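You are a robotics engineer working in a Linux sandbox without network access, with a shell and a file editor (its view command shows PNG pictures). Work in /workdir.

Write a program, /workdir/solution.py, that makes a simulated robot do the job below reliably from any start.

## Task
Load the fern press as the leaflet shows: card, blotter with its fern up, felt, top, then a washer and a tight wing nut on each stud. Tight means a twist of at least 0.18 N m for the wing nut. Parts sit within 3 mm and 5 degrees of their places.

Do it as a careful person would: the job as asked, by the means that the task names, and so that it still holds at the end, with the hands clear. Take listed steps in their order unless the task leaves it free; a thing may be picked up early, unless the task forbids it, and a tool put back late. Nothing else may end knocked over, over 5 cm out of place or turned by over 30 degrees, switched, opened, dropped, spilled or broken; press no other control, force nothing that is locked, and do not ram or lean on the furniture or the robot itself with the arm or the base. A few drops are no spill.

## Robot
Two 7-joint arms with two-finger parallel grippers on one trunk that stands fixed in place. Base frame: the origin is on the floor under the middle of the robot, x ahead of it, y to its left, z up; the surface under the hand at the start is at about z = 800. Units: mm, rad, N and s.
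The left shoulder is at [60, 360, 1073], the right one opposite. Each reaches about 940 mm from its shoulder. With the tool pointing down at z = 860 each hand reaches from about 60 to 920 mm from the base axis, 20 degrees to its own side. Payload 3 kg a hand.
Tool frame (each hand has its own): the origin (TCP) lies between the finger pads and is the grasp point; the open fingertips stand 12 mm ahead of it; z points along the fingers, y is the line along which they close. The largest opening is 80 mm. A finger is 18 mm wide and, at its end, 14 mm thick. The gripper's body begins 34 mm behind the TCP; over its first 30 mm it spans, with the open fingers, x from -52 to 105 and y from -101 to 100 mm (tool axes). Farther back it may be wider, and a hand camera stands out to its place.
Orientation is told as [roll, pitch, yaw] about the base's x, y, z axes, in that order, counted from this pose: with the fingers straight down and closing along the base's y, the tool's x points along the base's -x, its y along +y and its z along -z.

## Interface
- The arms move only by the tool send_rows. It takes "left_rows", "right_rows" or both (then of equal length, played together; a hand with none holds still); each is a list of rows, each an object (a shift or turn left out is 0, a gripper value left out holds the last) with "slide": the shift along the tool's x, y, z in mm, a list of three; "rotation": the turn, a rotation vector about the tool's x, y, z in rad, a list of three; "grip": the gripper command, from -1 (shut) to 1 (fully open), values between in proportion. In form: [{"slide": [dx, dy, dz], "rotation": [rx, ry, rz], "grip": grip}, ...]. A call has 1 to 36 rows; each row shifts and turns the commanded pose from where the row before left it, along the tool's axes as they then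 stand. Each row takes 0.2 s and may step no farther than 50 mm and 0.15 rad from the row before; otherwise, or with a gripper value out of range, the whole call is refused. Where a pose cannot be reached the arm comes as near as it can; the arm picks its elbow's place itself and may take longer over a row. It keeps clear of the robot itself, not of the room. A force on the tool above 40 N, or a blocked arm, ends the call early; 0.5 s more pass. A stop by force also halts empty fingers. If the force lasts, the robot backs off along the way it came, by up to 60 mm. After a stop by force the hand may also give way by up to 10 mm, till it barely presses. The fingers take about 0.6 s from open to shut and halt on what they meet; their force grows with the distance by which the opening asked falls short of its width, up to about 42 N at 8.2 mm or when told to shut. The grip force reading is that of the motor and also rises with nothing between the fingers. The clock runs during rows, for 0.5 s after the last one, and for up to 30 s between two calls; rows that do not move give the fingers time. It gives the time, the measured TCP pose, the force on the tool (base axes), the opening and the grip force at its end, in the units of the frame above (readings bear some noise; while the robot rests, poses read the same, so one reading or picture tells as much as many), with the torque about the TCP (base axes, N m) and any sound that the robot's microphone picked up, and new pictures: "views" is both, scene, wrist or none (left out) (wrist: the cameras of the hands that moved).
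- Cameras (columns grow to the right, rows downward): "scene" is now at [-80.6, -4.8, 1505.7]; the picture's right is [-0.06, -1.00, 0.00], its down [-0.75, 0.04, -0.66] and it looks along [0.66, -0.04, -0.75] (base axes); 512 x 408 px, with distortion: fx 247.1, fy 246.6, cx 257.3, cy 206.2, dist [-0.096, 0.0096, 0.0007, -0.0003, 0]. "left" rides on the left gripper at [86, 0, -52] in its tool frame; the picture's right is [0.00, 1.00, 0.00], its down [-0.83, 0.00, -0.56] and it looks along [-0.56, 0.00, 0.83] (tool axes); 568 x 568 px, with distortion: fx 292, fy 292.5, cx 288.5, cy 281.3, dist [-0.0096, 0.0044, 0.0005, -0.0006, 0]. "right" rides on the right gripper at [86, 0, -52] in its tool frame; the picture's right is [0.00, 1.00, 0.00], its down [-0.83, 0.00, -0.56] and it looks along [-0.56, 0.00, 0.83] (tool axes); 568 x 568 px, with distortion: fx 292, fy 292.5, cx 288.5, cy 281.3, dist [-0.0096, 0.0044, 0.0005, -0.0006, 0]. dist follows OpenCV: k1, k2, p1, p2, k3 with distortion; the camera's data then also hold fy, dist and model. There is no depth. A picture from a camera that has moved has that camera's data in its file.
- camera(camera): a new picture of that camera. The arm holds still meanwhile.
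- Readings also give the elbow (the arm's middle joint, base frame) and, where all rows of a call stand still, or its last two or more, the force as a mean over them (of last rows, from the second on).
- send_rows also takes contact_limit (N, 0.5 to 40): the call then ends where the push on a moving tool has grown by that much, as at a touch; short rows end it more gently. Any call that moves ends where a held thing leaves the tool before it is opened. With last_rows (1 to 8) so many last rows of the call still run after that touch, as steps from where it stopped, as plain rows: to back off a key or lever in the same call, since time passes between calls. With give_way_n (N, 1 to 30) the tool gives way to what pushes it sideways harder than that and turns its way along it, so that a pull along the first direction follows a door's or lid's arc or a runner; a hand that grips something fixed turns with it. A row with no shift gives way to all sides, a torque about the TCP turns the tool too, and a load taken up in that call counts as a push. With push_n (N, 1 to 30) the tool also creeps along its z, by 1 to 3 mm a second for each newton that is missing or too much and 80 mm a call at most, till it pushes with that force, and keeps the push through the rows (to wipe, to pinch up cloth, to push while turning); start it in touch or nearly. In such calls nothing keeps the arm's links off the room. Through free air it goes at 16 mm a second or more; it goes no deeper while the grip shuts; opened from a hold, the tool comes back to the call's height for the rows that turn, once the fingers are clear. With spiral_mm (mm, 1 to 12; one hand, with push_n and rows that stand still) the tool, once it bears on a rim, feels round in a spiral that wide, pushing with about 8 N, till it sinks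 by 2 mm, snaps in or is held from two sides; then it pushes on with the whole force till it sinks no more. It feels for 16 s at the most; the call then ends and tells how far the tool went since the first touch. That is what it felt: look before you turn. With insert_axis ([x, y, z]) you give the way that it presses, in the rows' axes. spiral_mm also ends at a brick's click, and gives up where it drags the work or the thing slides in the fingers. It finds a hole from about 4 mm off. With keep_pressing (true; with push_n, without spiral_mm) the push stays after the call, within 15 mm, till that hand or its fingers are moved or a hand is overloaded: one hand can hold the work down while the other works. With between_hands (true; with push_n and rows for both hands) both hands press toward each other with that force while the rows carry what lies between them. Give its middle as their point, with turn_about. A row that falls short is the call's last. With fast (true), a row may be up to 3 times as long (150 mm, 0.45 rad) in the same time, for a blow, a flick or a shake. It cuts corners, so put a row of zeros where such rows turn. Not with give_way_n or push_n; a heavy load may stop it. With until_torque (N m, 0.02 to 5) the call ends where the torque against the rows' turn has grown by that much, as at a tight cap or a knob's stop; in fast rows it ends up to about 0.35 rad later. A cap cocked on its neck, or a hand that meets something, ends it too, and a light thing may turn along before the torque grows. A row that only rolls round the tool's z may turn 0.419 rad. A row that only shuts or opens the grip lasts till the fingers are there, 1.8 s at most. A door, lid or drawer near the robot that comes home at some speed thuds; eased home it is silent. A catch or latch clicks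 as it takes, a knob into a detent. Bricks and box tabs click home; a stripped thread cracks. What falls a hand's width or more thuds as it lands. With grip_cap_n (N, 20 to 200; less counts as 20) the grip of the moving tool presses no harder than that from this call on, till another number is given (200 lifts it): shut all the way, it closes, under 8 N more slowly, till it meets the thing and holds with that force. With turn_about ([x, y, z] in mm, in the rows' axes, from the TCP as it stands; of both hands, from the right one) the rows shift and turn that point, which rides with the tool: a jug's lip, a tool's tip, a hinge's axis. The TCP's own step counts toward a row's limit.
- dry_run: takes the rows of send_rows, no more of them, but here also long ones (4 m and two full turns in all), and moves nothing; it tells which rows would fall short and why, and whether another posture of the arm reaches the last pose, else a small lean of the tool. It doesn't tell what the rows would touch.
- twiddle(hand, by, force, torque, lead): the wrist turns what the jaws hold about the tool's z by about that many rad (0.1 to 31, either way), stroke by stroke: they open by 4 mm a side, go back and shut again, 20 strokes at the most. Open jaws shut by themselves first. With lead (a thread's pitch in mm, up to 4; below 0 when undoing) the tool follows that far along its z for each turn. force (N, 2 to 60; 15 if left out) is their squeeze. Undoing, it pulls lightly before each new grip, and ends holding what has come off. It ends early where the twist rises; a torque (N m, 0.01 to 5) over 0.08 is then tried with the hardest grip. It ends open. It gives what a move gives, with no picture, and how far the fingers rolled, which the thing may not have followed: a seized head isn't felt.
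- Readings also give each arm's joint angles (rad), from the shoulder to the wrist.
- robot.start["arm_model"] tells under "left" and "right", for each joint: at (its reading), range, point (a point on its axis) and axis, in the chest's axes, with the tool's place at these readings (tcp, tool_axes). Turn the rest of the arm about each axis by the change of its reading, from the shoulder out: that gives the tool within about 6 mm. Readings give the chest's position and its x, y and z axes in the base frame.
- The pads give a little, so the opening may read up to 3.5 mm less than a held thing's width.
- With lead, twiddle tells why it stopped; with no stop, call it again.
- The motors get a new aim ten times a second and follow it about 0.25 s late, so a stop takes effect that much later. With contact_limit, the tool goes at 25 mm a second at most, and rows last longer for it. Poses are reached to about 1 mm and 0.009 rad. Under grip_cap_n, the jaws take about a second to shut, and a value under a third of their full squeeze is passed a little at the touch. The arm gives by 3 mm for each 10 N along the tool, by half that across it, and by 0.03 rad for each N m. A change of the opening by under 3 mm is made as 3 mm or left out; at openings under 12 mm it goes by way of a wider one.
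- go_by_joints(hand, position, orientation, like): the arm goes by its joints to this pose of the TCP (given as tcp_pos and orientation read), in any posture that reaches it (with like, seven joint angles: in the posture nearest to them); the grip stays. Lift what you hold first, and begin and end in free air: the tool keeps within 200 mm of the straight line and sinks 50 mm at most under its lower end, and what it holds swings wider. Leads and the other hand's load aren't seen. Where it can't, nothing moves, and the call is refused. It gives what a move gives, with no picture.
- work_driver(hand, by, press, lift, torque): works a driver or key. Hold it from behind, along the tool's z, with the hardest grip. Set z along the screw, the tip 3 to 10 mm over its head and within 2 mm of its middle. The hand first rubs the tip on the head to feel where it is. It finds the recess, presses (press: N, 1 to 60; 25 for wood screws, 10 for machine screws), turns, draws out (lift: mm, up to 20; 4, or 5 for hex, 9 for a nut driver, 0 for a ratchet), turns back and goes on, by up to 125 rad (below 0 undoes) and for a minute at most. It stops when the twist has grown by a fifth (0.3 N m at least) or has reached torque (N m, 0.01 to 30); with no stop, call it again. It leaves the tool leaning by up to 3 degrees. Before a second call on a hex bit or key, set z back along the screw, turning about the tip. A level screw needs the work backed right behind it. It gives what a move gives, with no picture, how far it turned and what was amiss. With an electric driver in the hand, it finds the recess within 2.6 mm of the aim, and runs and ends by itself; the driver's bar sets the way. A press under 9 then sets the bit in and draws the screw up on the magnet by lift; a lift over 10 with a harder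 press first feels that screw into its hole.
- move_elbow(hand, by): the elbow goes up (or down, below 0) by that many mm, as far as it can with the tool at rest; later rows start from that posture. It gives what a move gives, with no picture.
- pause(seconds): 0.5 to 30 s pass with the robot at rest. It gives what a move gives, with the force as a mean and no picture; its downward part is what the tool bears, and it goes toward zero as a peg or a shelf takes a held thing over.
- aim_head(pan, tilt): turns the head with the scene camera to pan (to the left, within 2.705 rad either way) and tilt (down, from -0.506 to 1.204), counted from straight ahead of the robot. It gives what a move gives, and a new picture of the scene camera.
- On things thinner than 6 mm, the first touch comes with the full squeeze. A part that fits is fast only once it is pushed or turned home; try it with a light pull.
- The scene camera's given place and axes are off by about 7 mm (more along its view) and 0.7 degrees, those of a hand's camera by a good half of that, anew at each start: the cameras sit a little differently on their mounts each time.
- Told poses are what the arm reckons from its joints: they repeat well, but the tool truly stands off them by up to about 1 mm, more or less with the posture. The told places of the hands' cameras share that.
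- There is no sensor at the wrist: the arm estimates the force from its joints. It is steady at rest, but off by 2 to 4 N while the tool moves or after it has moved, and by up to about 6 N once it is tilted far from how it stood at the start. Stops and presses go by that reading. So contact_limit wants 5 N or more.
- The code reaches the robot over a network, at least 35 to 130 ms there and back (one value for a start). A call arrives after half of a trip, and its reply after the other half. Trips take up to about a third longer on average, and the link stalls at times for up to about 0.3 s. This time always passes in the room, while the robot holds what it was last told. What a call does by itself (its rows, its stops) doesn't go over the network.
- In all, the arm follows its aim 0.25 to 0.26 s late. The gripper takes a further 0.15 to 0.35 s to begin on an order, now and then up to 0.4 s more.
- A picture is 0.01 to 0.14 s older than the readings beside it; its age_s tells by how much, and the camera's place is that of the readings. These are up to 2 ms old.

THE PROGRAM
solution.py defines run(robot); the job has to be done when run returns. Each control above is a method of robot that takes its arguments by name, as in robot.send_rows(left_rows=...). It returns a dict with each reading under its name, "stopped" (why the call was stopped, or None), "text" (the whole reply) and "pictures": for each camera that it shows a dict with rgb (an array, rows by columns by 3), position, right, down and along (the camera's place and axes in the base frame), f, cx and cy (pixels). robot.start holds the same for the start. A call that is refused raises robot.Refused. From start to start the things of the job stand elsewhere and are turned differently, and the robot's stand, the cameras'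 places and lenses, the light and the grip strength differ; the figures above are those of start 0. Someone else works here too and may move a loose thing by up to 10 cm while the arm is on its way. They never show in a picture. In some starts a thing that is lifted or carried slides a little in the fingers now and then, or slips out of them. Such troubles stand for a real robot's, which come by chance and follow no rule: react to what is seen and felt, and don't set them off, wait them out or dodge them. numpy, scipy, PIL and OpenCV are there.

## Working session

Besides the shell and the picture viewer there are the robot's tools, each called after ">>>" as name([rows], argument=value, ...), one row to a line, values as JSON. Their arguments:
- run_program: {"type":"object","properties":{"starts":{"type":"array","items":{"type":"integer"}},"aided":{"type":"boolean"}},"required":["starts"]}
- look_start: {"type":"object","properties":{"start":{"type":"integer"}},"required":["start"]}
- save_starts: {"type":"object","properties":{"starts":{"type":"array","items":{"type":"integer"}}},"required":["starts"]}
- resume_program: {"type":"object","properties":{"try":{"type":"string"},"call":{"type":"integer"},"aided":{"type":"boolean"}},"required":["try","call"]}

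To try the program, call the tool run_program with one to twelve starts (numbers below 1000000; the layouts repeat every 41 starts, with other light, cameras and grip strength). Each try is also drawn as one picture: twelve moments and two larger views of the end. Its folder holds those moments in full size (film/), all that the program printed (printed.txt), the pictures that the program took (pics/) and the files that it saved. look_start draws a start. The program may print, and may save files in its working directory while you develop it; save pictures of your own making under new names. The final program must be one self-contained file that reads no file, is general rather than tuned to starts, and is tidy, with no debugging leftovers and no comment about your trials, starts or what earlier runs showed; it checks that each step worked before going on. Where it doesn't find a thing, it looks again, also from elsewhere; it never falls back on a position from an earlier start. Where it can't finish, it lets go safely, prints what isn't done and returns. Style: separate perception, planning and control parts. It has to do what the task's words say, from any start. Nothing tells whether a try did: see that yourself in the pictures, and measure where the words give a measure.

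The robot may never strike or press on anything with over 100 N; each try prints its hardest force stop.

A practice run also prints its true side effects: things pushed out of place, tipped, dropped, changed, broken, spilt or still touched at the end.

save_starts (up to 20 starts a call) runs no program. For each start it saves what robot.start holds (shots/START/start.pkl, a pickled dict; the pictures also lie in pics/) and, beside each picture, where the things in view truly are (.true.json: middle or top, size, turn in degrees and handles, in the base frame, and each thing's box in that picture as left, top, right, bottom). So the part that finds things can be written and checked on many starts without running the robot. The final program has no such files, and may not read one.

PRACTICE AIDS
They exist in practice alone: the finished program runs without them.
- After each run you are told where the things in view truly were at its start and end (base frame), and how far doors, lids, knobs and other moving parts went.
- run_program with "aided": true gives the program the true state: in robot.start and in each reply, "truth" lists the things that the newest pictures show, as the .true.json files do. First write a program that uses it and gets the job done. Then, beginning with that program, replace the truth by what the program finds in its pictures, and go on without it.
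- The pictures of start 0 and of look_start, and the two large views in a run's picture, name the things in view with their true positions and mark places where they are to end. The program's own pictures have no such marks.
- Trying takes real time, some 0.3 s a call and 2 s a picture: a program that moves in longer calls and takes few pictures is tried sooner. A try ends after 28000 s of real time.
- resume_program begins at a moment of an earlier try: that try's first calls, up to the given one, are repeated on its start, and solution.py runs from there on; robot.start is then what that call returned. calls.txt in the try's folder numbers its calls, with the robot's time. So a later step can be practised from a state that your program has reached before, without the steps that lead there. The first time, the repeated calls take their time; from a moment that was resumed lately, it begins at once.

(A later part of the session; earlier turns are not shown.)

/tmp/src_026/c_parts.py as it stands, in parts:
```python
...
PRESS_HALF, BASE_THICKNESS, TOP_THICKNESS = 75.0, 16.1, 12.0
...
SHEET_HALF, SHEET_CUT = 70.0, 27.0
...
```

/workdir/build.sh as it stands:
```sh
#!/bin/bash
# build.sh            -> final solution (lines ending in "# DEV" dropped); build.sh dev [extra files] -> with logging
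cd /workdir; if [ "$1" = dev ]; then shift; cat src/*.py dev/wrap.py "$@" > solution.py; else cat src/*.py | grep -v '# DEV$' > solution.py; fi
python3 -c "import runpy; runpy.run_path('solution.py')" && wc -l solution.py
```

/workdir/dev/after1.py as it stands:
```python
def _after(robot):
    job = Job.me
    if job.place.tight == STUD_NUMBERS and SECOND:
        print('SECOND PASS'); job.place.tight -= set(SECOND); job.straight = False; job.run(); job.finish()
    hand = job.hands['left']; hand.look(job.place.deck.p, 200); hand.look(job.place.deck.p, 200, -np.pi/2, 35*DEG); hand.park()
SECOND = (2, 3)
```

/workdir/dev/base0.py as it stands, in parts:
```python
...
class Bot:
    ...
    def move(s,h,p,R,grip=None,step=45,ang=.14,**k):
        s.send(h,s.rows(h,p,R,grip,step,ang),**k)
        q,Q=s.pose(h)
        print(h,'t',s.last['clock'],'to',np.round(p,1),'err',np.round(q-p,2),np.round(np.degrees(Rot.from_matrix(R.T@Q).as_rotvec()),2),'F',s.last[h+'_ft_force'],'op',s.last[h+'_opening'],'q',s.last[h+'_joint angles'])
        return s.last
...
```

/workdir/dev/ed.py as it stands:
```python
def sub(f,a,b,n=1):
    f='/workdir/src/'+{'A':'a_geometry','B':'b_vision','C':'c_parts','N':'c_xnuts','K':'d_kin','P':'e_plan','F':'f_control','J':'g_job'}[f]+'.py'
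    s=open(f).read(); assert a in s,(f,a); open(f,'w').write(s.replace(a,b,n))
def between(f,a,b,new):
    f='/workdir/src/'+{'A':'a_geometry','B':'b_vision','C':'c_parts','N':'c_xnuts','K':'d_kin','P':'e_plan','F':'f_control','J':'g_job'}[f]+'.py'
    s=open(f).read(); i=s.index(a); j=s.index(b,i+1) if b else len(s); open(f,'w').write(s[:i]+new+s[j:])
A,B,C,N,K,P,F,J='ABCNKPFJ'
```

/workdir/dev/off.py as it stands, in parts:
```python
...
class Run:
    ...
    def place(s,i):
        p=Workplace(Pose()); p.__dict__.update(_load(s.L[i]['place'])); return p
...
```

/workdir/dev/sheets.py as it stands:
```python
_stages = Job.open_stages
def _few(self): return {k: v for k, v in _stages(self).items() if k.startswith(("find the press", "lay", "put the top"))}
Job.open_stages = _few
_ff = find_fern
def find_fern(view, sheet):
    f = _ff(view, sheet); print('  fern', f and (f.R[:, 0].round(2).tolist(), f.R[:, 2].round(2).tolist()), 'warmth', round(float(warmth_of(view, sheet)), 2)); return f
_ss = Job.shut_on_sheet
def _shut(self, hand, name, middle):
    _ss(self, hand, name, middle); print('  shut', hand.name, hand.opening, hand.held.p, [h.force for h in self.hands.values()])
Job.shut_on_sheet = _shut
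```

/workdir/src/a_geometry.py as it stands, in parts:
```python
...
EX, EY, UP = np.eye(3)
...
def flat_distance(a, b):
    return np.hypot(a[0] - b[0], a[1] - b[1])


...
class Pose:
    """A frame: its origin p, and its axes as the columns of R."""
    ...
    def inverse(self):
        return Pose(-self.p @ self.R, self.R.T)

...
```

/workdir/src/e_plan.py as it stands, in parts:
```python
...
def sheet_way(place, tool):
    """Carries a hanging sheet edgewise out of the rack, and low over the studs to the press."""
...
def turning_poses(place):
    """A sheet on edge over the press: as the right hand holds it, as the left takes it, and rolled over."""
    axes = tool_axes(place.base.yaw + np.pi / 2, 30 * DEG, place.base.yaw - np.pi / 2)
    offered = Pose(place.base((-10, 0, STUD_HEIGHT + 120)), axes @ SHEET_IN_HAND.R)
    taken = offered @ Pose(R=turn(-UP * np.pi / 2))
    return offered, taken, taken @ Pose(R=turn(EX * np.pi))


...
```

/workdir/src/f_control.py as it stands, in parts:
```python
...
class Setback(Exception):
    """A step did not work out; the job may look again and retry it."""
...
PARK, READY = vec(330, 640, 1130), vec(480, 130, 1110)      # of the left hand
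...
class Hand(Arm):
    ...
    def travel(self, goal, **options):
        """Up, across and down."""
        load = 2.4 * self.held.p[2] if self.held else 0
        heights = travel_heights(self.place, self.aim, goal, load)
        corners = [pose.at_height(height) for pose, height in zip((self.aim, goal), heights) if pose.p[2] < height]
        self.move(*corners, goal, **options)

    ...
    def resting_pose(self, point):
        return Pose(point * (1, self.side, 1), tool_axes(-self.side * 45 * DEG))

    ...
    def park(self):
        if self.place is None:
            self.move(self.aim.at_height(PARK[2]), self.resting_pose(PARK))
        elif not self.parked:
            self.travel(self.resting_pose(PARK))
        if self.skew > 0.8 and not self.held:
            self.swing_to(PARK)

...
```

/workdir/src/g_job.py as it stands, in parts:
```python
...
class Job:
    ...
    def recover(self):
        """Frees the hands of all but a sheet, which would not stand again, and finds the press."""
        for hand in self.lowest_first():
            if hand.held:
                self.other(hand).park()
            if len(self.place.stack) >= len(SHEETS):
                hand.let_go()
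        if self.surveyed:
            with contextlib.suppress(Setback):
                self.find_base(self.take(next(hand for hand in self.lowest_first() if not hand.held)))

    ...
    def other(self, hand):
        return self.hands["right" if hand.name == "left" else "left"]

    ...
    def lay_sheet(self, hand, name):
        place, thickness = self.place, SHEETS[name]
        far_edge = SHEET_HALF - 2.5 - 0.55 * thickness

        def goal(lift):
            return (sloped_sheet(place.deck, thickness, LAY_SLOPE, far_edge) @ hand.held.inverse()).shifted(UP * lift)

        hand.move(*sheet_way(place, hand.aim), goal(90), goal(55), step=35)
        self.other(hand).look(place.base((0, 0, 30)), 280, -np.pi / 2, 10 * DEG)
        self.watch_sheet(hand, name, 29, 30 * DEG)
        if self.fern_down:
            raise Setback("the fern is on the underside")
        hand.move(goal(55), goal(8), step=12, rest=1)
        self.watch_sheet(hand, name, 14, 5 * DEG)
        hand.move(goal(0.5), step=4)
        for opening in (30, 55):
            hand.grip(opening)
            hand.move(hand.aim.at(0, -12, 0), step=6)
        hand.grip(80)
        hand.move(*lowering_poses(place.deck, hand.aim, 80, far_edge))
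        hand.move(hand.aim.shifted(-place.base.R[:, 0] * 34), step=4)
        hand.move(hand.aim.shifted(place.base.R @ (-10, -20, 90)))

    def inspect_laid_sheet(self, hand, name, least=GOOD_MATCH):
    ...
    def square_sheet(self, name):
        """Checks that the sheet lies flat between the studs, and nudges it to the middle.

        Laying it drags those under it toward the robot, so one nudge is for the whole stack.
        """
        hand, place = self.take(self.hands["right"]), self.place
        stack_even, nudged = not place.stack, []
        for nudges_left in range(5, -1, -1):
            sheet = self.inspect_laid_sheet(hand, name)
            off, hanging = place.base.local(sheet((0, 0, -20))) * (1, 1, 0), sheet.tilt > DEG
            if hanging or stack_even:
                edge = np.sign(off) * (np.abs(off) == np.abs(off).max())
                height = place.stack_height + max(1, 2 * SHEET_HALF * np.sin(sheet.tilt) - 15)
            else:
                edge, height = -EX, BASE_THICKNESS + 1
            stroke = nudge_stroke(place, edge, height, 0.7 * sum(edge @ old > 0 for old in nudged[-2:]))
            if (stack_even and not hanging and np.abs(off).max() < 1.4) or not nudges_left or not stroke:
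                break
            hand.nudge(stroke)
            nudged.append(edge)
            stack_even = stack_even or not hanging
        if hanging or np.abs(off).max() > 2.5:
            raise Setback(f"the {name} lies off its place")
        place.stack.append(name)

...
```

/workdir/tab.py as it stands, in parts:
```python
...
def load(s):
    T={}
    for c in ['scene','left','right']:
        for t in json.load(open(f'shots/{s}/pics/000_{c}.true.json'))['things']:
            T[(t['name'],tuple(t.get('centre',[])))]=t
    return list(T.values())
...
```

```bash
cd /workdir; cat runs/038_start1228/out.txt | cut -c1-200 | tail -60; echo; tail -5 runs/038_start1228/printed.txt; ls runs/038_start1228
```

```text
24s r33 #12   [3] press base 0.00 [ 674.5 -100.   809.2] yaw 0.0 tilt 0.0
42s r60 #21   [7] press base 0.00 [ 675.4 -100.   809.4] yaw -0.2 tilt 0.0
42s r64 #21   [7] press base 0.93 [675.  -99.9 809.3] yaw 0.0 tilt 0.0
57s r79 #30   [11] card 0.88 [ 745.2 -315.2  879.6] yaw 170.1 tilt 90.1
59s r82 #32   [12] card 0.91 [ 745.1 -315.1  879.8] yaw -164.9 tilt 90.1
63s r85 #34   shut right 4.1 [-0.1  0.  52.2] [array([-0.9,  0.9,  0.7]), array([ 0.3,  0.9, -3.2])]
78s r112 #40   [14] held card 0.91 [683.1 -98.8 920.1] yaw -0.3 tilt 33.4
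78s r113 #40   [14] press base 0.87 [675.1 -99.6 809.1] yaw 0.0 tilt 0.0
80s r117 #42   [15] held card 0.91 [682.6 -99.7 874.2] yaw -0.4 tilt 33.0
80s r118 #42   [15] press base 0.91 [674.7 -99.6 809.4] yaw -0.3 tilt 0.0
102s r145 #54   [16] press base 0.95 [ 674.9 -100.5  809.7] yaw 0.0 tilt 0.0
102s r145 #54   [16] laid card 0.91 [ 674.  -100.2  827.4] yaw 0.1 tilt 0.0
105s r149 #56   [17] blotter 0.94 [ 634.9 -315.1  879.8] yaw -147.3 tilt 90.0
105s r149 #56   fern ([-0.0, -0.99, 0.11], [-1.0, 0.0, -0.0]) warmth 0.04
109s r153 #58   [18] blotter 0.91 [ 635.1 -315.2  879.1] yaw -106.7 tilt 90.0
112s r156 #60   shut right 4.1 [-0.1  0.  52. ] [array([ 0.7, -1.9,  3.2]), array([-0.3,  1.4,  0.2])]
122s r176 #64   [19] offered blotter 0.87 [665.6 -99.1 987.8] yaw -90.1 tilt 90.1
127s r186 #67   shut left 4.1 [ 1.4  0.  51.4] [array([-1.6,  0.1,  4. ]), array([ 3.2,  4.2, -0.9])]
134s r201 #72   [20] offered blotter 0.82 [ 667.4 -102.3  986.9] yaw 89.8 tilt 89.7
140s r209 #75   shut right 4.1 [ 0.2  0.  51.5] [array([ 3.7, -0.5,  3. ]), array([-0.1,  2.6,  0. ])]
155s r237 #82   [22] held blotter 0.90 [682.6 -99.2 924.2] yaw -0.8 tilt 33.4
155s r237 #82   fern ([0.09, -0.99, -0.06], [0.55, -0.0, 0.83]) warmth 0.02
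155s r237 #82   [22] press base 0.82 [674.9 -99.9 809.6] yaw -0.1 tilt 0.0
158s r242 #84   [23] held blotter 0.90 [682.6 -99.4 876.8] yaw -0.2 tilt 32.8
158s r242 #84   fern ([0.08, -1.0, -0.05], [0.54, 0.0, 0.84]) warmth 0.02
158s r242 #84   [23] press base 0.82 [674.5 -99.6 809.5] yaw -0.2 tilt 0.0
178s r269 #96   [24] press base 0.79 [ 674.7 -100.1  809.4] yaw 0.0 tilt 0.0
178s r269 #96   fern ([0.15, -0.99, 0.0], [0.0, 0.0, 1.0]) warmth -0.0
178s r269 #96   [24] laid blotter 1.00 [ 675.8 -100.   831.4] yaw 0.5 tilt 0.0
190s r281 #107   [25] press base 0.76 [ 679.3 -100.1  809.6] yaw 0.2 tilt 0.0
190s r281 #107   fern ([0.14, -0.99, -0.0], [0.0, 0.0, 1.0]) warmth -0.0
190s r281 #107   [25] laid blotter 1.00 [681.  -99.8 831.4] yaw 0.7 tilt 0.0
202s r293 #118   [26] press base 0.79 [ 679.2 -100.3  809.8] yaw 0.2 tilt 0.0
202s r293 #118   fern ([0.14, -0.99, -0.0], [0.0, 0.0, 1.0]) warmth -0.0
202s r293 #118   [26] laid blotter 1.00 [679.  -99.7 831.4] yaw 0.8 tilt 0.0
206s r296 #119 The press is loaded and its nuts are tight.
225s r313 #125 END real 313 cpu 17 pictures 29

calls.txt
film.png
log.pkl
out.txt
printed.txt
solution.py
```

```bash
cd /workdir; cat > dev/e7.py <<'EOF'
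from ed import *
sub(J, """        if self.surveyed:
            with contextlib.suppress(Setback):""", """        turning_over = self.fern_down and any(hand.held for hand in self.hands.values())
        if self.surveyed and not turning_over:
            with contextlib.suppress(Setback):""")
sub(J, """        hand.move(*sheet_way(place, hand.aim), goal(90), goal(55), step=35)
""", """        way = sheet_way(place, hand.aim)
        hand.move(*way, goal(90), goal(55), step=35)
""")
sub(J, """        if self.fern_down:
            raise Setback("the fern is on the underside")
""", """        if self.fern_down:
            self.other(hand).park()
            hand.move(goal(90), way[-1], turning_poses(place)[0] @ hand.held.inverse(), step=35)
            raise Setback("the fern is on the underside")
""")
sub(F, """        elif not self.parked:
            self.travel(self.resting_pose(PARK))
""", """        elif self.held:         # a load stays over the mat
            self.travel(Pose(self.place.base((0, self.side * 290, 320)), self.resting_pose(PARK).R))
        elif not self.parked:
            self.travel(self.resting_pose(PARK))
""")
sub(J, """        stack_even, nudged = not place.stack, []
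        for nudges_left in range(5, -1, -1):
            sheet = self.inspect_laid_sheet(hand, name)
""", """        stack_even, nudged, skim = not place.stack, [], 1.3
        for nudges_left in range(5, -1, -1):
            base, sheet = place.base, self.inspect_laid_sheet(hand, name)
            if nudged and flat_distance(base.p, place.base.p) > 2:      # the fingertips caught the base's edge
                stack_even, skim = not place.stack, skim + 0.8
""")
sub(J, "height = place.stack_height + max(1, 2 * SHEET_HALF", "height = place.stack_height + max(skim, 2 * SHEET_HALF")
sub(J, "edge, height = -EX, BASE_THICKNESS + 1\n", "edge, height = -EX, BASE_THICKNESS + skim\n")
EOF
python3 dev/e7.py; grep -n "def square_sheet" -A32 src/g_job.py; ls start0/pics; cat start0/pics/000_scene.true.json 2>/dev/null | head -c 2500; ls shots | head -3; ls shots/0 shots/0/pics
```

```text
340:    def square_sheet(self, name):
341-        """Checks that the sheet lies flat between the studs, and nudges it to the middle.
342-
343-        Laying it drags those under it toward the robot, so one nudge is for the whole stack.
344-        """
345-        hand, place = self.take(self.hands["right"]), self.place
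346-        stack_even, nudged, skim = not place.stack, [], 1.3
347-        for nudges_left in range(5, -1, -1):
348-            base, sheet = place.base, self.inspect_laid_sheet(hand, name)
349-            if nudged and flat_distance(base.p, place.base.p) > 2:      # the fingertips caught the base's edge
350-                stack_even, skim = not place.stack, skim + 0.8
351-            off, hanging = place.base.local(sheet((0, 0, -20))) * (1, 1, 0), sheet.tilt > DEG
352-            if hanging or stack_even:
353-                edge = np.sign(off) * (np.abs(off) == np.abs(off).max())
354-                height = place.stack_height + max(skim, 2 * SHEET_HALF * np.sin(sheet.tilt) - 15)
355-            else:
356-                edge, height = -EX, BASE_THICKNESS + skim
357-            stroke = nudge_stroke(place, edge, height, 0.7 * sum(edge @ old > 0 for old in nudged[-2:]))
358-            if (stack_even and not hanging and np.abs(off).max() < 1.4) or not nudges_left or not stroke:
359-                break
360-            hand.nudge(stroke)
361-            nudged.append(edge)
362-            stack_even = stack_even or not hanging
363-        if hanging or np.abs(off).max() > 2.5:
364-            raise Setback(f"the {name} lies off its place")
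365-        place.stack.append(name)
366-
367-    # ---- top
368-
369-    def load_top(self):
370-        """Puts the top over the studs; it counts as loaded once it is seen to lie on the felt."""
371-        hand, place = self.take(self.hands["left"]), self.place
372-        place.top = self.find_top(hand)
000_left.json
000_left.png
000_right.json
000_right.png
000_scene.json
000_scene.png
0
1
10
shots/0:
pics
start.pkl

shots/0/pics:
000_left.json
000_left.png
000_left.true.json
000_right.json
000_right.png
000_right.true.json
000_scene.json
000_scene.png
000_scene.true.json
```

View /workdir/start0/pics/000_left.png

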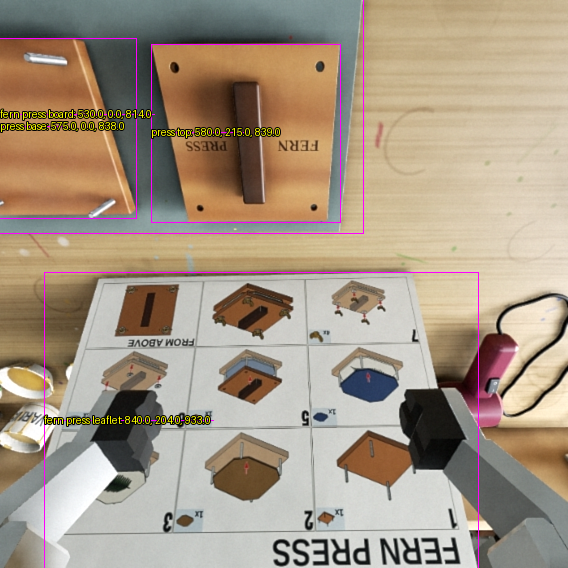

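```bash
cd /workdir; grep -n "turning_over\|skim\|a load stays\|way\[-1\]" src/*.py; python3 - <<'EOF'
import json
j=json.load(open('shots/0/pics/000_scene.true.json'))
for t in (j if isinstance(j,list) else j.get('things',j)):
    print(str(t)[:230])
EOF
./build.sh dev dev/after1.py dev/sheets.py dev/faults.py; cp -r src bak/src_039
```

```text
src/f_control.py:183:        elif self.held:         # a load stays over the mat
src/g_job.py:65:        turning_over = self.fern_down and any(hand.held for hand in self.hands.values())
src/g_job.py:66:        if self.surveyed and not turning_over:
src/g_job.py:316:            hand.move(goal(90), way[-1], turning_poses(place)[0] @ hand.held.inverse(), step=35)
src/g_job.py:346:        stack_even, nudged, skim = not place.stack, [], 1.3
src/g_job.py:350:                stack_even, skim = not place.stack, skim + 0.8
src/g_job.py:354:                height = place.stack_height + max(skim, 2 * SHEET_HALF * np.sin(sheet.tilt) - 15)
src/g_job.py:356:                edge, height = -EX, BASE_THICKNESS + skim
{'name': 'brown backing card', 'centre': [645.0, -215.0, 879.0], 'size': [140.0, 140.0, 4.0], 'yaw': -90.0, 'tilt': 90, 'foot_top_z': [809.0, 949.0], 'box': [281, 154, 320, 180]}
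{'name': 'fern blotter', 'centre': [535.0, -215.0, 879.0], 'size': [140.0, 140.0, 4.0], 'yaw': -90.0, 'tilt': 90, 'foot_top_z': [809.0, 949.0], 'box': [285, 174, 327, 203]}
{'name': 'blue felt pad', 'centre': [590.0, -215.0, 879.0], 'size': [140.0, 140.0, 6.0], 'yaw': -90.0, 'tilt': 90, 'foot_top_z': [809.0, 949.0], 'box': [283, 164, 323, 190]}
{'name': 'press top', 'centre': [580.0, 215.0, 839.0], 'size': [150.0, 150.0, 32.0], 'yaw': -90.0, 'tilt': 0, 'foot_top_z': [823.0, 855.0], 'box': [168, 179, 211, 211]}
{'name': 'washer', 'centre': [430.0, 75.0, 818.0], 'size': [20.0, 20.0, 2.0], 'yaw': -90.0, 'tilt': 0, 'foot_top_z': [817.0, 819.0]}
{'name': 'washer', 'centre': [430.0, 25.0, 818.0], 'size': [20.0, 20.0, 2.0], 'yaw': -90.0, 'tilt': 0, 'foot_top_z': [817.0, 819.0]}
{'name': 'washer', 'centre': [430.0, -25.0, 818.0], 'size': [20.0, 20.0, 2.0], 'yaw': -90.0, 'tilt': 0, 'foot_top_z': [817.0, 819.0]}
{'name': 'washer', 'centre': [430.0, -75.0, 818.0], 'size': [20.0, 20.0, 2.0], 'yaw': -90.0, 'tilt': 0, 'foot_top_z': [817.0, 819.0]}
{'name': 'wing nut', 'centre': [371.0, 114.0, 807.0], 'size': [34.0, 14.0, 19.0], 'yaw': 5.0, 'tilt': 88, 'foot_top_z': [795.0, 820.0], 'box': [211, 237, 217, 247]}
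{'name': 'wing nut', 'centre': [498.0, -213.0, 816.0], 'size': [34.0, 14.0, 19.0], 'yaw': -114.0, 'tilt': 90, 'foot_top_z': [809.0, 823.0]}
{'name': 'fern press leaflet', 'centre': [840.0, 204.0, 933.0], 'size': [420.0, 193.0, 265.0], 'yaw': -89.0, 'tilt': 0, 'foot_top_z': [800.0, 1065.0], 'box': [143, 96, 247, 175]}
{'name': 'press base', 'centre': [575.0, 0.0, 838.0], 'size': [150.0, 150.0, 58.0], 'yaw': -90.0, 'tilt': 0, 'foot_top_z': [809.0, 867.0], 'box': [226, 174, 267, 212]}
{'name': 'fern press board', 'centre': [530.0, 0.0, 814.0], 'size': [620.0, 300.0, 29.0], 'yaw': -90.0, 'tilt': 0, 'foot_top_z': [800.0, 829.0], 'box': [157, 178, 337, 244]}
2473 solution.py
```

```bash
cd /workdir; for r in runs/037* runs/038*; do echo $r $(sed -n 3p $r/out.txt | cut -c24-70) $(grep -o "INJECTED .\|underside" $r/out.txt | tr '\n' ' '); done
```

```text
runs/037_start1226 base 0.93 [ 474.8 -149.5 810.2] yaw 0.0 tilt INJECTED A INJECTED A
runs/037_start1230 base 0.94 [575.3 0.1 809.4] yaw 0.0 tilt 0.0 INJECTED R
runs/037_start1231 base 0.92 [625.2 0.2 809.9] yaw -0.0 tilt 0. INJECTED M
runs/037_start1233 base 0.90 [474.6 -0.2 810. ] yaw -0.1 tilt 0. INJECTED A INJECTED A
runs/037_start1234 base 0.87 [675.2 1.1 809.7] yaw 0.1 tilt 0.0 underside
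runs/037_start1235 base 0.85 [524.4 0.6 810. ] yaw -0.1 tilt 0. INJECTED L
runs/038_start1217 base 0.83 [ 525.8 -100. 809.6] yaw 0.0 tilt
runs/038_start1218 base 0.88 [625.1 50.1 809.9] yaw 0.2 tilt 0.0
runs/038_start1225 base 0.90 [575.1 50. 809.7] yaw 0.0 tilt 0.0
runs/038_start1228 base 0.93 [675. -99.9 809.3] yaw 0.0 tilt 0.0
runs/038_start1230 base 0.88 [575.2 0.1 809.4] yaw 0.1 tilt 0.0 INJECTED R
runs/038_start1231 base 0.93 [625.1 0.3 810. ] yaw -0.0 tilt 0. INJECTED M underside
runs/038_start1232 base 0.91 [ 475. -100.2 809.8] yaw 0.2 tilt underside
runs/038_start1235 base 0.85 [524.4 0.5 810. ] yaw -0.1 tilt 0. INJECTED L underside
runs/038_start1237 base 0.89 [575. -49.3 809.7] yaw 0.0 tilt 0.0 INJECTED M
runs/038_start1238 base 0.89 [474.7 -50. 810.1] yaw 0.0 tilt 0.0
runs/038_start1239 base 0.92 [625.2 -99.9 809.6] yaw -0.1 tilt 0. INJECTED R
runs/038_start1243 base 0.91 [625. -49.9 809.9] yaw 0.0 tilt 0.0 INJECTED L underside
```

>>> run_program(starts=[1234,1226,1231,1235,1233,1228])

```text
start 1234: the program ran to its end; ended at 281 s after 153 calls; force stops 0; side effects: none; picture: runs/039_start1234/film.png
truly, at the start (base frame, mm): brown backing card middle [745.0, -215.0, 879.0], turned -90.0 degrees; fern blotter middle [635.0, -215.0, 879.0], turned -90.0 degrees; blue felt pad middle [690.0, -215.0, 879.0], turned -90.0 degrees; press top middle [680.0, 215.0, 839.0], turned -90.0 degrees; washer middle [530.0, 75.0, 818.0], turned -90.0 degrees; washer middle [530.0, 25.0, 818.0], turned -90.0 degrees; washer middle [530.0, -25.0, 818.0], turned -90.0 degrees; washer middle [530.0, -75.0, 818.0], turned -90.0 degrees; wing nut middle [543.0, 116.0, 816.0], turned -101.0 degrees; wing nut middle [486.0, -89.0, 816.0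], turned 22.0 degrees; wing nut middle [507.0, -137.0, 816.0], turned 57.0 degrees; wing nut middle [564.0, -224.0, 816.0], turned 106.0 degrees; fern press board middle [630.0, 0.0, 814.0], turned -90.0 degrees; press base middle [675.0, 0.0, 838.0], turned -90.0 degrees; fern press leaflet middle [925.0, 201.0, 933.0], turned -90.0 degrees
truly, at the end (base frame, mm): brown backing card middle [675.0, 0.0, 828.0], turned 90.0 degrees; fern blotter middle [675.0, 0.0, 832.0], turned -90.0 degrees; blue felt pad middle [690.0, -215.0, 879.0], turned -90.0 degrees; press top middle [680.0, 215.0, 839.0], turned -90.0 degrees; washer middle [530.0, 25.0, 818.0], turned -90.0 degrees; washer middle [530.0, -25.0, 818.0], turned -90.0 degrees; washer middle [530.0, -75.0, 818.0], turned -90.0 degrees; wing nut middle [543.0, 116.0, 816.0], turned -101.0 degrees; wing nut middle [486.0, -89.0, 816.0], turned 22.0 degrees; wing nut middle [507.0, -137.0, 816.0], turned 57.0 degrees; wing nut middle [564.0, -224.0, 816.0], turned 106.0 degrees; tube tray middle [510.0, -800.0, 815.0], turned 90.0 degrees; unstapled canvas middle [570.0, 800.0, 810.0], turned 90.0 degrees

start 1226: the program ran to its end; ended at 263 s after 136 calls; force stops 0; side effects: none; picture: runs/039_start1226/film.png
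truly, at the start (base frame, mm): brown backing card middle [545.0, -365.0, 879.0], turned -90.0 degrees; fern blotter middle [435.0, -365.0, 879.0], turned -90.0 degrees; blue felt pad middle [490.0, -365.0, 879.0], turned -90.0 degrees; press top middle [480.0, 65.0, 839.0], turned -90.0 degrees; washer middle [330.0, -75.0, 818.0], turned -90.0 degrees; washer middle [330.0, -125.0, 818.0], turned -90.0 degrees; washer middle [330.0, -175.0, 818.0], turned -90.0 degrees; washer middle [330.0, -225.0, 818.0], turned -90.0 degrees; wing nut middle [318.0, -27.0, 816.0], turned 116.0 degrees; wing nut middle [272.0, -202.0, 807.0], turned 100.0 degrees; wing nut middle [301.0, -298.0, 816.0], turned -60.0 degrees; wing nut middle [400.0, -336.0, 816.0], turned -122.0 degrees; press base middle [475.0, -150.0, 838.0], turned -90.0 degrees; fern press board middle [430.0, -150.0, 814.0], turned -90.0 degrees
truly, at the end (base frame, mm): brown backing card middle [476.0, -151.0, 828.0], turned 90.0 degrees; fern blotter middle [475.0, -150.0, 832.0], turned -90.0 degrees; blue felt pad middle [490.0, -365.0, 879.0], turned -90.0 degrees; press top middle [480.0, 65.0, 839.0], turned -90.0 degrees; washer middle [330.0, -75.0, 818.0], turned -90.0 degrees; washer middle [330.0, -125.0, 818.0], turned -90.0 degrees; washer middle [330.0, -175.0, 818.0], turned -90.0 degrees; washer middle [330.0, -225.0, 818.0], turned -90.0 degrees; wing nut middle [318.0, -27.0, 816.0], turned 116.0 degrees; wing nut middle [272.0, -202.0, 807.0], turned 100.0 degrees; wing nut middle [301.0, -298.0, 816.0], turned -60.0 degrees; wing nut middle [400.0, -336.0, 816.0], turned -122.0 degrees; staple gun lever middle [575.0, 678.0, 937.0], turned to -0.0 degrees (shut 0.0, open 22.0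); unstapled canvas middle [370.0, 650.0, 810.0], turned 90.0 degrees; staple gun middle [590.0, 680.0, 852.0], turned -170.0 degrees; rinsing jar middle [570.0, -770.0, 850.0], turned 90.0 degrees
truly, parts that move: staple gun lever turns from 0 (shut) to 22 (open) degrees: -0 at the start, -0 to -0 on the way, -0 at the end

start 1231: the program ran to its end; ended at 377 s after 153 calls; force stops 0; side effects: none; picture: runs/039_start1231/film.png
truly, at the start (base frame, mm): brown backing card middle [695.0, -215.0, 879.0], turned -90.0 degrees; fern blotter middle [585.0, -215.0, 879.0], turned -90.0 degrees; blue felt pad middle [640.0, -215.0, 879.0], turned -90.0 degrees; press top middle [630.0, 215.0, 839.0], turned -90.0 degrees; washer middle [480.0, 75.0, 818.0], turned -90.0 degrees; washer middle [480.0, 25.0, 818.0], turned -90.0 degrees; washer middle [480.0, -25.0, 818.0], turned -90.0 degrees; washer middle [480.0, -75.0, 818.0], turned -90.0 degrees; wing nut middle [480.0, 260.0, 818.0], turned -120.0 degrees; wing nut middle [434.0, 114.0, 816.0], turned -172.0 degrees; wing nut middle [437.0, -159.0, 816.0], turned -24.0 degrees; wing nut middle [539.0, -156.0, 816.0], turned -47.0 degrees; fern press board middle [580.0, 0.0, 814.0], turned -90.0 degrees; press base middle [625.0, 0.0, 838.0], turned -90.0 degrees; fern press leaflet middle [904.0, 202.0, 933.0], turned -89.0 degrees
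truly, at the end (base frame, mm): brown backing card middle [624.0, 1.0, 828.0], turned 90.0 degrees; fern blotter middle [647.0, -12.0, 853.0], turned 87.0 degrees; blue felt pad middle [640.0, -215.0, 879.0], turned -90.0 degrees; press top middle [630.0, 215.0, 839.0], turned -90.0 degrees; washer middle [480.0, 75.0, 818.0], turned -90.0 degrees; washer middle [480.0, 25.0, 818.0], turned -90.0 degrees; washer middle [480.0, -25.0, 818.0], turned -90.0 degrees; washer middle [480.0, -75.0, 818.0], turned -90.0 degrees; wing nut middle [480.0, 260.0, 818.0], turned -120.0 degrees; wing nut middle [434.0, 114.0, 816.0], turned -172.0 degrees; wing nut middle [437.0, -159.0, 816.0], turned -24.0 degrees; wing nut middle [539.0, -156.0, 816.0], turned -47.0 degrees; tube tray middle [460.0, -800.0, 815.0], turned 90.0 degrees; unstapled canvas middle [520.0, 800.0, 810.0], turned 90.0 degrees

start 1235: the program ran to its end; ended at 324 s after 166 calls; force stops 0; side effects: none; picture: runs/039_start1235/film.png
truly, at the start (base frame, mm): brown backing card middle [595.0, -215.0, 879.0], turned -90.0 degrees; fern blotter middle [485.0, -215.0, 879.0], turned -90.0 degrees; blue felt pad middle [540.0, -215.0, 879.0], turned -90.0 degrees; press top middle [530.0, 215.0, 839.0], turned -90.0 degrees; washer middle [380.0, 75.0, 818.0], turned -90.0 degrees; washer middle [380.0, 25.0, 818.0], turned -90.0 degrees; wing nut middle [420.0, 125.0, 816.0], turned 173.0 degrees; wing nut middle [350.0, 118.0, 816.0], turned -68.0 degrees; wing nut middle [377.0, -142.0, 816.0], turned -95.0 degrees; wing nut middle [440.0, -161.0, 816.0], turned 39.0 degrees; press base middle [525.0, 0.0, 838.0], turned -90.0 degrees; fern press board middle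 [480.0, 0.0, 814.0], turned -90.0 degrees; fern press leaflet middle [803.0, 193.0, 933.0], turned -88.0 degrees; dish of linseed oil middle [890.0, -80.0, 811.0], turned 90.0 degrees; paint dish middle [900.0, -200.0, 811.0], turned 90.0 degrees
truly, at the end (base frame, mm): brown backing card middle [526.0, -1.0, 828.0], turned 90.0 degrees; fern blotter middle [525.0, 1.0, 832.0], turned -90.0 degrees; blue felt pad middle [540.0, -215.0, 879.0], turned -90.0 degrees; press top middle [530.0, 215.0, 839.0], turned -90.0 degrees; washer middle [366.0, 75.0, 810.0], turned -84.0 degrees; washer middle [380.0, 25.0, 818.0], turned -90.0 degrees; washer middle [380.0, -25.0, 818.0], turned -90.0 degrees; washer middle [380.0, -75.0, 818.0], turned -90.0 degrees; wing nut middle [419.0, 125.0, 816.0], turned 173.0 degrees; wing nut middle [350.0, 118.0, 816.0], turned -68.0 degrees; wing nut middle [377.0, -142.0, 816.0], turned -95.0 degrees; wing nut middle [440.0, -161.0, 816.0], turned 39.0 degrees; tube tray middle [360.0, -800.0, 815.0], turned 90.0 degrees; unstapled canvas middle [420.0, 800.0, 810.0], turned 90.0 degrees; rinsing jar middle [620.0, -620.0, 850.0], turned 90.0 degrees
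truly, parts that move: staple gun lever turns from 0 (shut) to 22 (open) degrees: -0 at the start, -0 to -0 on the way, -0 at the end

start 1233: the program ran to its end; ended at 267 s after 137 calls; force stops 0; side effects: none; picture: runs/039_start1233/film.png
truly, at the start (base frame, mm): brown backing card middle [545.0, -215.0, 879.0], turned -90.0 degrees; fern blotter middle [435.0, -215.0, 879.0], turned -90.0 degrees; blue felt pad middle [490.0, -215.0, 879.0], turned -90.0 degrees; press top middle [480.0, 215.0, 839.0], turned -90.0 degrees; washer middle [330.0, 75.0, 818.0], turned -90.0 degrees; washer middle [330.0, 25.0, 818.0], turned -90.0 degrees; washer middle [330.0, -25.0, 818.0], turned -90.0 degrees; washer middle [330.0, -75.0, 818.0], turned -90.0 degrees; wing nut middle [330.0, 260.0, 818.0], turned -120.0 degrees; wing nut middle [273.0, 137.0, 810.0], turned -19.0 degrees; wing nut middle [294.0, -164.0, 816.0], turned -56.0 degrees; wing nut middle [369.0, -217.0, 816.0], turned 166.0 degrees; fern press leaflet middle [711.0, 202.0, 933.0], turned -89.0 degrees; press base middle [475.0, 0.0, 838.0], turned -90.0 degrees; fern press board middle [430.0, 0.0, 814.0], turned -90.0 degrees; paint dish middle [850.0, -200.0, 811.0], turned 90.0 degrees
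truly, at the end (base frame, mm): brown backing card middle [475.0, 0.0, 828.0], turned 90.0 degrees; fern blotter middle [475.0, 0.0, 832.0], turned -90.0 degrees; blue felt pad middle [490.0, -215.0, 879.0], turned -90.0 degrees; press top middle [480.0, 215.0, 839.0], turned -90.0 degrees; washer middle [330.0, 75.0, 818.0], turned -90.0 degrees; washer middle [330.0, 25.0, 818.0], turned -90.0 degrees; washer middle [330.0, -25.0, 818.0], turned -90.0 degrees; washer middle [330.0, -75.0, 818.0], turned -90.0 degrees; wing nut middle [330.0, 260.0, 818.0], turned -120.0 degrees; wing nut middle [273.0, 137.0, 810.0], turned -19.0 degrees; wing nut middle [294.0, -164.0, 816.0], turned -56.0 degrees; wing nut middle [369.0, -217.0, 816.0], turned 166.0 degrees; unstapled canvas middle [370.0, 800.0, 810.0], turned 90.0 degrees; tube tray middle [310.0, -800.0, 815.0], turned 90.0 degrees; staple gun lever middle [575.0, 827.0, 937.0], turned to -0.0 degrees (shut 0.0, open 22.0); rinsing jar middle [570.0, -620.0, 850.0], turned 90.0 degrees
truly, parts that move: staple gun lever turns from 0 (shut) to 22 (open) degrees: -0 at the start, -0 to -0 on the way, -0 at the end

start 1228: the program ran to its end; ended at 209 s after 111 calls; force stops 0; side effects: none; picture: runs/039_start1228/film.png
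truly, at the start (base frame, mm): brown backing card middle [745.0, -315.0, 879.0], turned -90.0 degrees; fern blotter middle [635.0, -315.0, 879.0], turned -90.0 degrees; blue felt pad middle [690.0, -315.0, 879.0], turned -90.0 degrees; press top middle [680.0, 115.0, 839.0], turned -90.0 degrees; washer middle [530.0, -25.0, 818.0], turned -90.0 degrees; washer middle [530.0, -75.0, 818.0], turned -90.0 degrees; washer middle [530.0, -125.0, 818.0], turned -90.0 degrees; washer middle [530.0, -175.0, 818.0], turned -90.0 degrees; wing nut middle [672.0, 1.0, 816.0], turned -172.0 degrees; wing nut middle [624.0, -3.0, 816.0], turned -172.0 degrees; wing nut middle [493.0, -265.0, 816.0], turned 159.0 degrees; wing nut middle [571.0, -264.0, 816.0], turned -158.0 degrees; press base middle [675.0, -100.0, 838.0], turned -90.0 degrees; fern press board middle [630.0, -100.0, 814.0], turned -90.0 degrees; fern press leaflet middle [940.0, 92.0, 933.0], turned -89.0 degrees
truly, at the end (base frame, mm): brown backing card middle [675.0, -100.0, 828.0], turned 90.0 degrees; fern blotter middle [675.0, -100.0, 832.0], turned -90.0 degrees; blue felt pad middle [690.0, -315.0, 879.0], turned -90.0 degrees; press top middle [680.0, 115.0, 839.0], turned -90.0 degrees; washer middle [530.0, -25.0, 818.0], turned -90.0 degrees; washer middle [530.0, -75.0, 818.0], turned -90.0 degrees; washer middle [530.0, -125.0, 818.0], turned -90.0 degrees; washer middle [530.0, -175.0, 818.0], turned -90.0 degrees; wing nut middle [672.0, 1.0, 816.0], turned -172.0 degrees; wing nut middle [624.0, -3.0, 816.0], turned -172.0 degrees; wing nut middle [493.0, -265.0, 816.0], turned 159.0 degrees; wing nut middle [571.0, -264.0, 816.0], turned -158.0 degrees; unstapled canvas middle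 [570.0, 700.0, 810.0], turned 90.0 degrees
```

```bash
cd /workdir; sed -n '/INJECTED/,$p' runs/039_start1231/out.txt | cut -c1-200; echo; sed -n '/INJECTED/,$p' runs/039_start1235/out.txt | cut -c1-200; grep -h "Setback\|!!" runs/039_start12{34,26,33,28}/out.txt | cut -c1-200
```

```text
137s r178 #73 Setback while trying to lay the blotter: INJECTED M
145s r185 #76   [20] press base 0.59 [625.4   0.3 809.5] yaw 0.1 tilt 0.0
159s r195 #81   [21] press base 0.60 [625.4   0.4 809.6] yaw 0.1 tilt 0.0
159s r195 #81   fern ([-0.18, 0.98, -0.0], [0.0, 0.0, 1.0]) warmth 0.01
159s r197 #81   [21] laid blotter 0.51 [622.   -0.9 832. ] yaw -0.8 tilt 0.0
168s r210 #87 [24] strayed 0.98 [ 48.5 -18.7  46.8] tilt 160
179s r234 #93 [27] strayed 0.93 [ 48.3 -18.6  46.8] tilt 160
179s r234 #93   fern ([-0.1, 0.94, -0.34], [-0.0, 0.34, 0.94]) warmth 0.01
179s r235 #93 scoop 80 tool in sheet [ 0.  38.9 23.5] slope 41
215s r264 #100 Setback while trying to lay the blotter: the fingers missed the blotter
224s r271 #103   [28] press base 0.65 [625.2   0.4 810. ] yaw 0.1 tilt 0.0
226s r273 #105   [29] press base 0.70 [624.9   0.5 809.9] yaw 0.1 tilt 0.0
226s r273 #105   fern ([0.23, 0.97, 0.0], [0.0, 0.0, 1.0]) warmth 0.01
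226s r275 #105   [29] laid blotter 0.57 [618.6   1.5 832. ] yaw 0.5 tilt 0.0
234s r288 #111 [32] strayed 0.89 [ 62.6 -15.7  44. ] tilt 165
246s r312 #117 [35] strayed 0.86 [ 62.4 -15.7  44.2] tilt 165
246s r312 #117   fern ([-0.08, 0.97, -0.21], [-0.18, 0.19, 0.96]) warmth 0.01
246s r318 #117 scoop 80 tool in sheet [ 28.  -45.1  30.6] slope 38
286s r349 #124 Setback while trying to lay the blotter: the fingers missed the blotter
296s r358 #127   [36] press base 0.67 [625.1   0.7 810.1] yaw 0.2 tilt 0.0
298s r360 #129   [37] press base 0.67 [625.1   0.5 809.9] yaw 0.1 tilt 0.0
298s r360 #129   fern ([0.21, 0.98, -0.0], [0.0, 0.0, 1.0]) warmth 0.01
298s r362 #129   [37] laid blotter 0.63 [625.4   1.8 832. ] yaw 0.9 tilt 0.0
307s r376 #135 [40] strayed 0.92 [ 67.6 -12.1  44.2] tilt 164
319s r400 #141 [43] strayed 0.92 [ 67.5 -12.   44.2] tilt 164
319s r400 #141   fern ([-0.08, 0.97, -0.21], [-0.19, 0.19, 0.96]) warmth 0.01
319s r405 #141 scoop 80 tool in sheet [ 28.  -42.4  28.3] slope 43
352s r432 #146 Setback while trying to lay the blotter: the fingers came down on something
360s r438 #147 Not done: lay the blotter, lay the felt, put the top on.
360s r438 #147 Not done: the fern's tip does not point to the right, as it does in the leaflet.
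377s r453 #153 END real 453 cpu 89 pictures 46

151s r201 #84 Setback while trying to lay the blotter: INJECTED L
158s r208 #87   [21] press base 0.68 [524.4   0.  810.2] yaw -0.1 tilt 0.0
171s r218 #92   [22] press base 0.66 [524.4   0.9 809.9] yaw -0.1 tilt 0.0
177s r230 #98 [25] strayed 0.53 [44.2 -3.4 28.6] tilt 178
188s r253 #104 [28] strayed 0.90 [-30.7 113.   41.5] tilt 150
188s r253 #104   fern ([-0.13, -0.98, 0.15], [-0.47, 0.2, 0.86]) warmth -0.08
188s r253 #104 scoop 80 tool in sheet [52.6 -0.  34.2] slope 49
214s r276 #109   shut right 4.0 [ 0.2 -0.  60.5] [array([ 0.1, -0.2, -0.1]), array([ 1.6,  1.9, -0.7])]
225s r297 #115   [30] held blotter 0.88 [531.6   3.1 926.1] yaw -2.0 tilt 33.3
225s r297 #115   fern None warmth -0.06
225s r298 #115   [30] press base 0.83 [524.5  -0.1 810.1] yaw -0.1 tilt 0.0
235s r312 #117 Setback while trying to lay the blotter: the fern is on the underside
242s r327 #120   [31] offered blotter 0.88 [512.6   1.4 988.9] yaw -90.3 tilt 90.2
247s r336 #123   shut left 4.0 [-0.1 -0.  52.6] [array([3.7, 0.2, 3.1]), array([-1. ,  2.3,  0. ])]
254s r350 #128   [32] offered blotter 0.74 [514.4   0.3 987.3] yaw 90.1 tilt 90.3
260s r360 #131   shut right 4.0 [ 0.1  0.  51.5] [array([ 3.8, -1.3,  1.9]), array([-0.9, -0.2,  0.4])]
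274s r388 #138   [34] held blotter 0.94 [532.4   0.2 926.3] yaw 0.1 tilt 33.3
274s r388 #138   fern ([0.07, -1.0, -0.05], [0.55, -0.0, 0.84]) warmth -0.03
274s r388 #138   [34] press base 0.84 [524.5   0.2 810. ] yaw -0.2 tilt 0.0
276s r393 #140   [35] held blotter 0.87 [533.1   0.1 877.3] yaw -0.3 tilt 33.1
276s r393 #140   fern ([0.09, -0.99, -0.06], [0.55, 0.0, 0.84]) warmth -0.04
276s r393 #140   [35] press base 0.65 [524.4   0.5 809.9] yaw -0.4 tilt 0.0
297s r417 #152   [36] press base 0.80 [524.9   0.8 809.5] yaw -0.0 tilt 0.0
297s r417 #152   fern ([0.12, -0.99, 0.0], [0.0, 0.0, 1.0]) warmth -0.1
297s r417 #152   [36] laid blotter 0.93 [522.2   1.  832.1] yaw -0.3 tilt 0.0
305s r424 #159   [37] press base 0.77 [524.8   0.5 809.4] yaw -0.0 tilt 0.0
305s r424 #159   fern ([0.12, -0.99, -0.0], [0.0, 0.0, 1.0]) warmth -0.08
305s r425 #159   [37] laid blotter 0.96 [525.1   0.7 832.1] yaw -0.0 tilt 0.0
312s r429 #161 The press is loaded and its nuts are tight.
324s r438 #166 END real 438 cpu 34 pictures 40
111s r143 #62    !! lay_sheet<load_sheet ['stopped in row 1 (right hand): the held thing left the tool; the commanded pose is now the measured one']
111s r143 #62 Setback while trying to lay the blotter: stopped in row 1 (right hand): the held thing left the tool; the commanded pose is now the measured one
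175s r232 #91 Setback while trying to lay the blotter: the fern is on the underside
138s r174 #76 Setback while trying to lay the blotter: INJECTED A
164s r221 #88 Setback while trying to lay the blotter: INJECTED A
138s r178 #75 Setback while trying to lay the blotter: INJECTED A
164s r222 #87 Setback while trying to lay the blotter: INJECTED A
```

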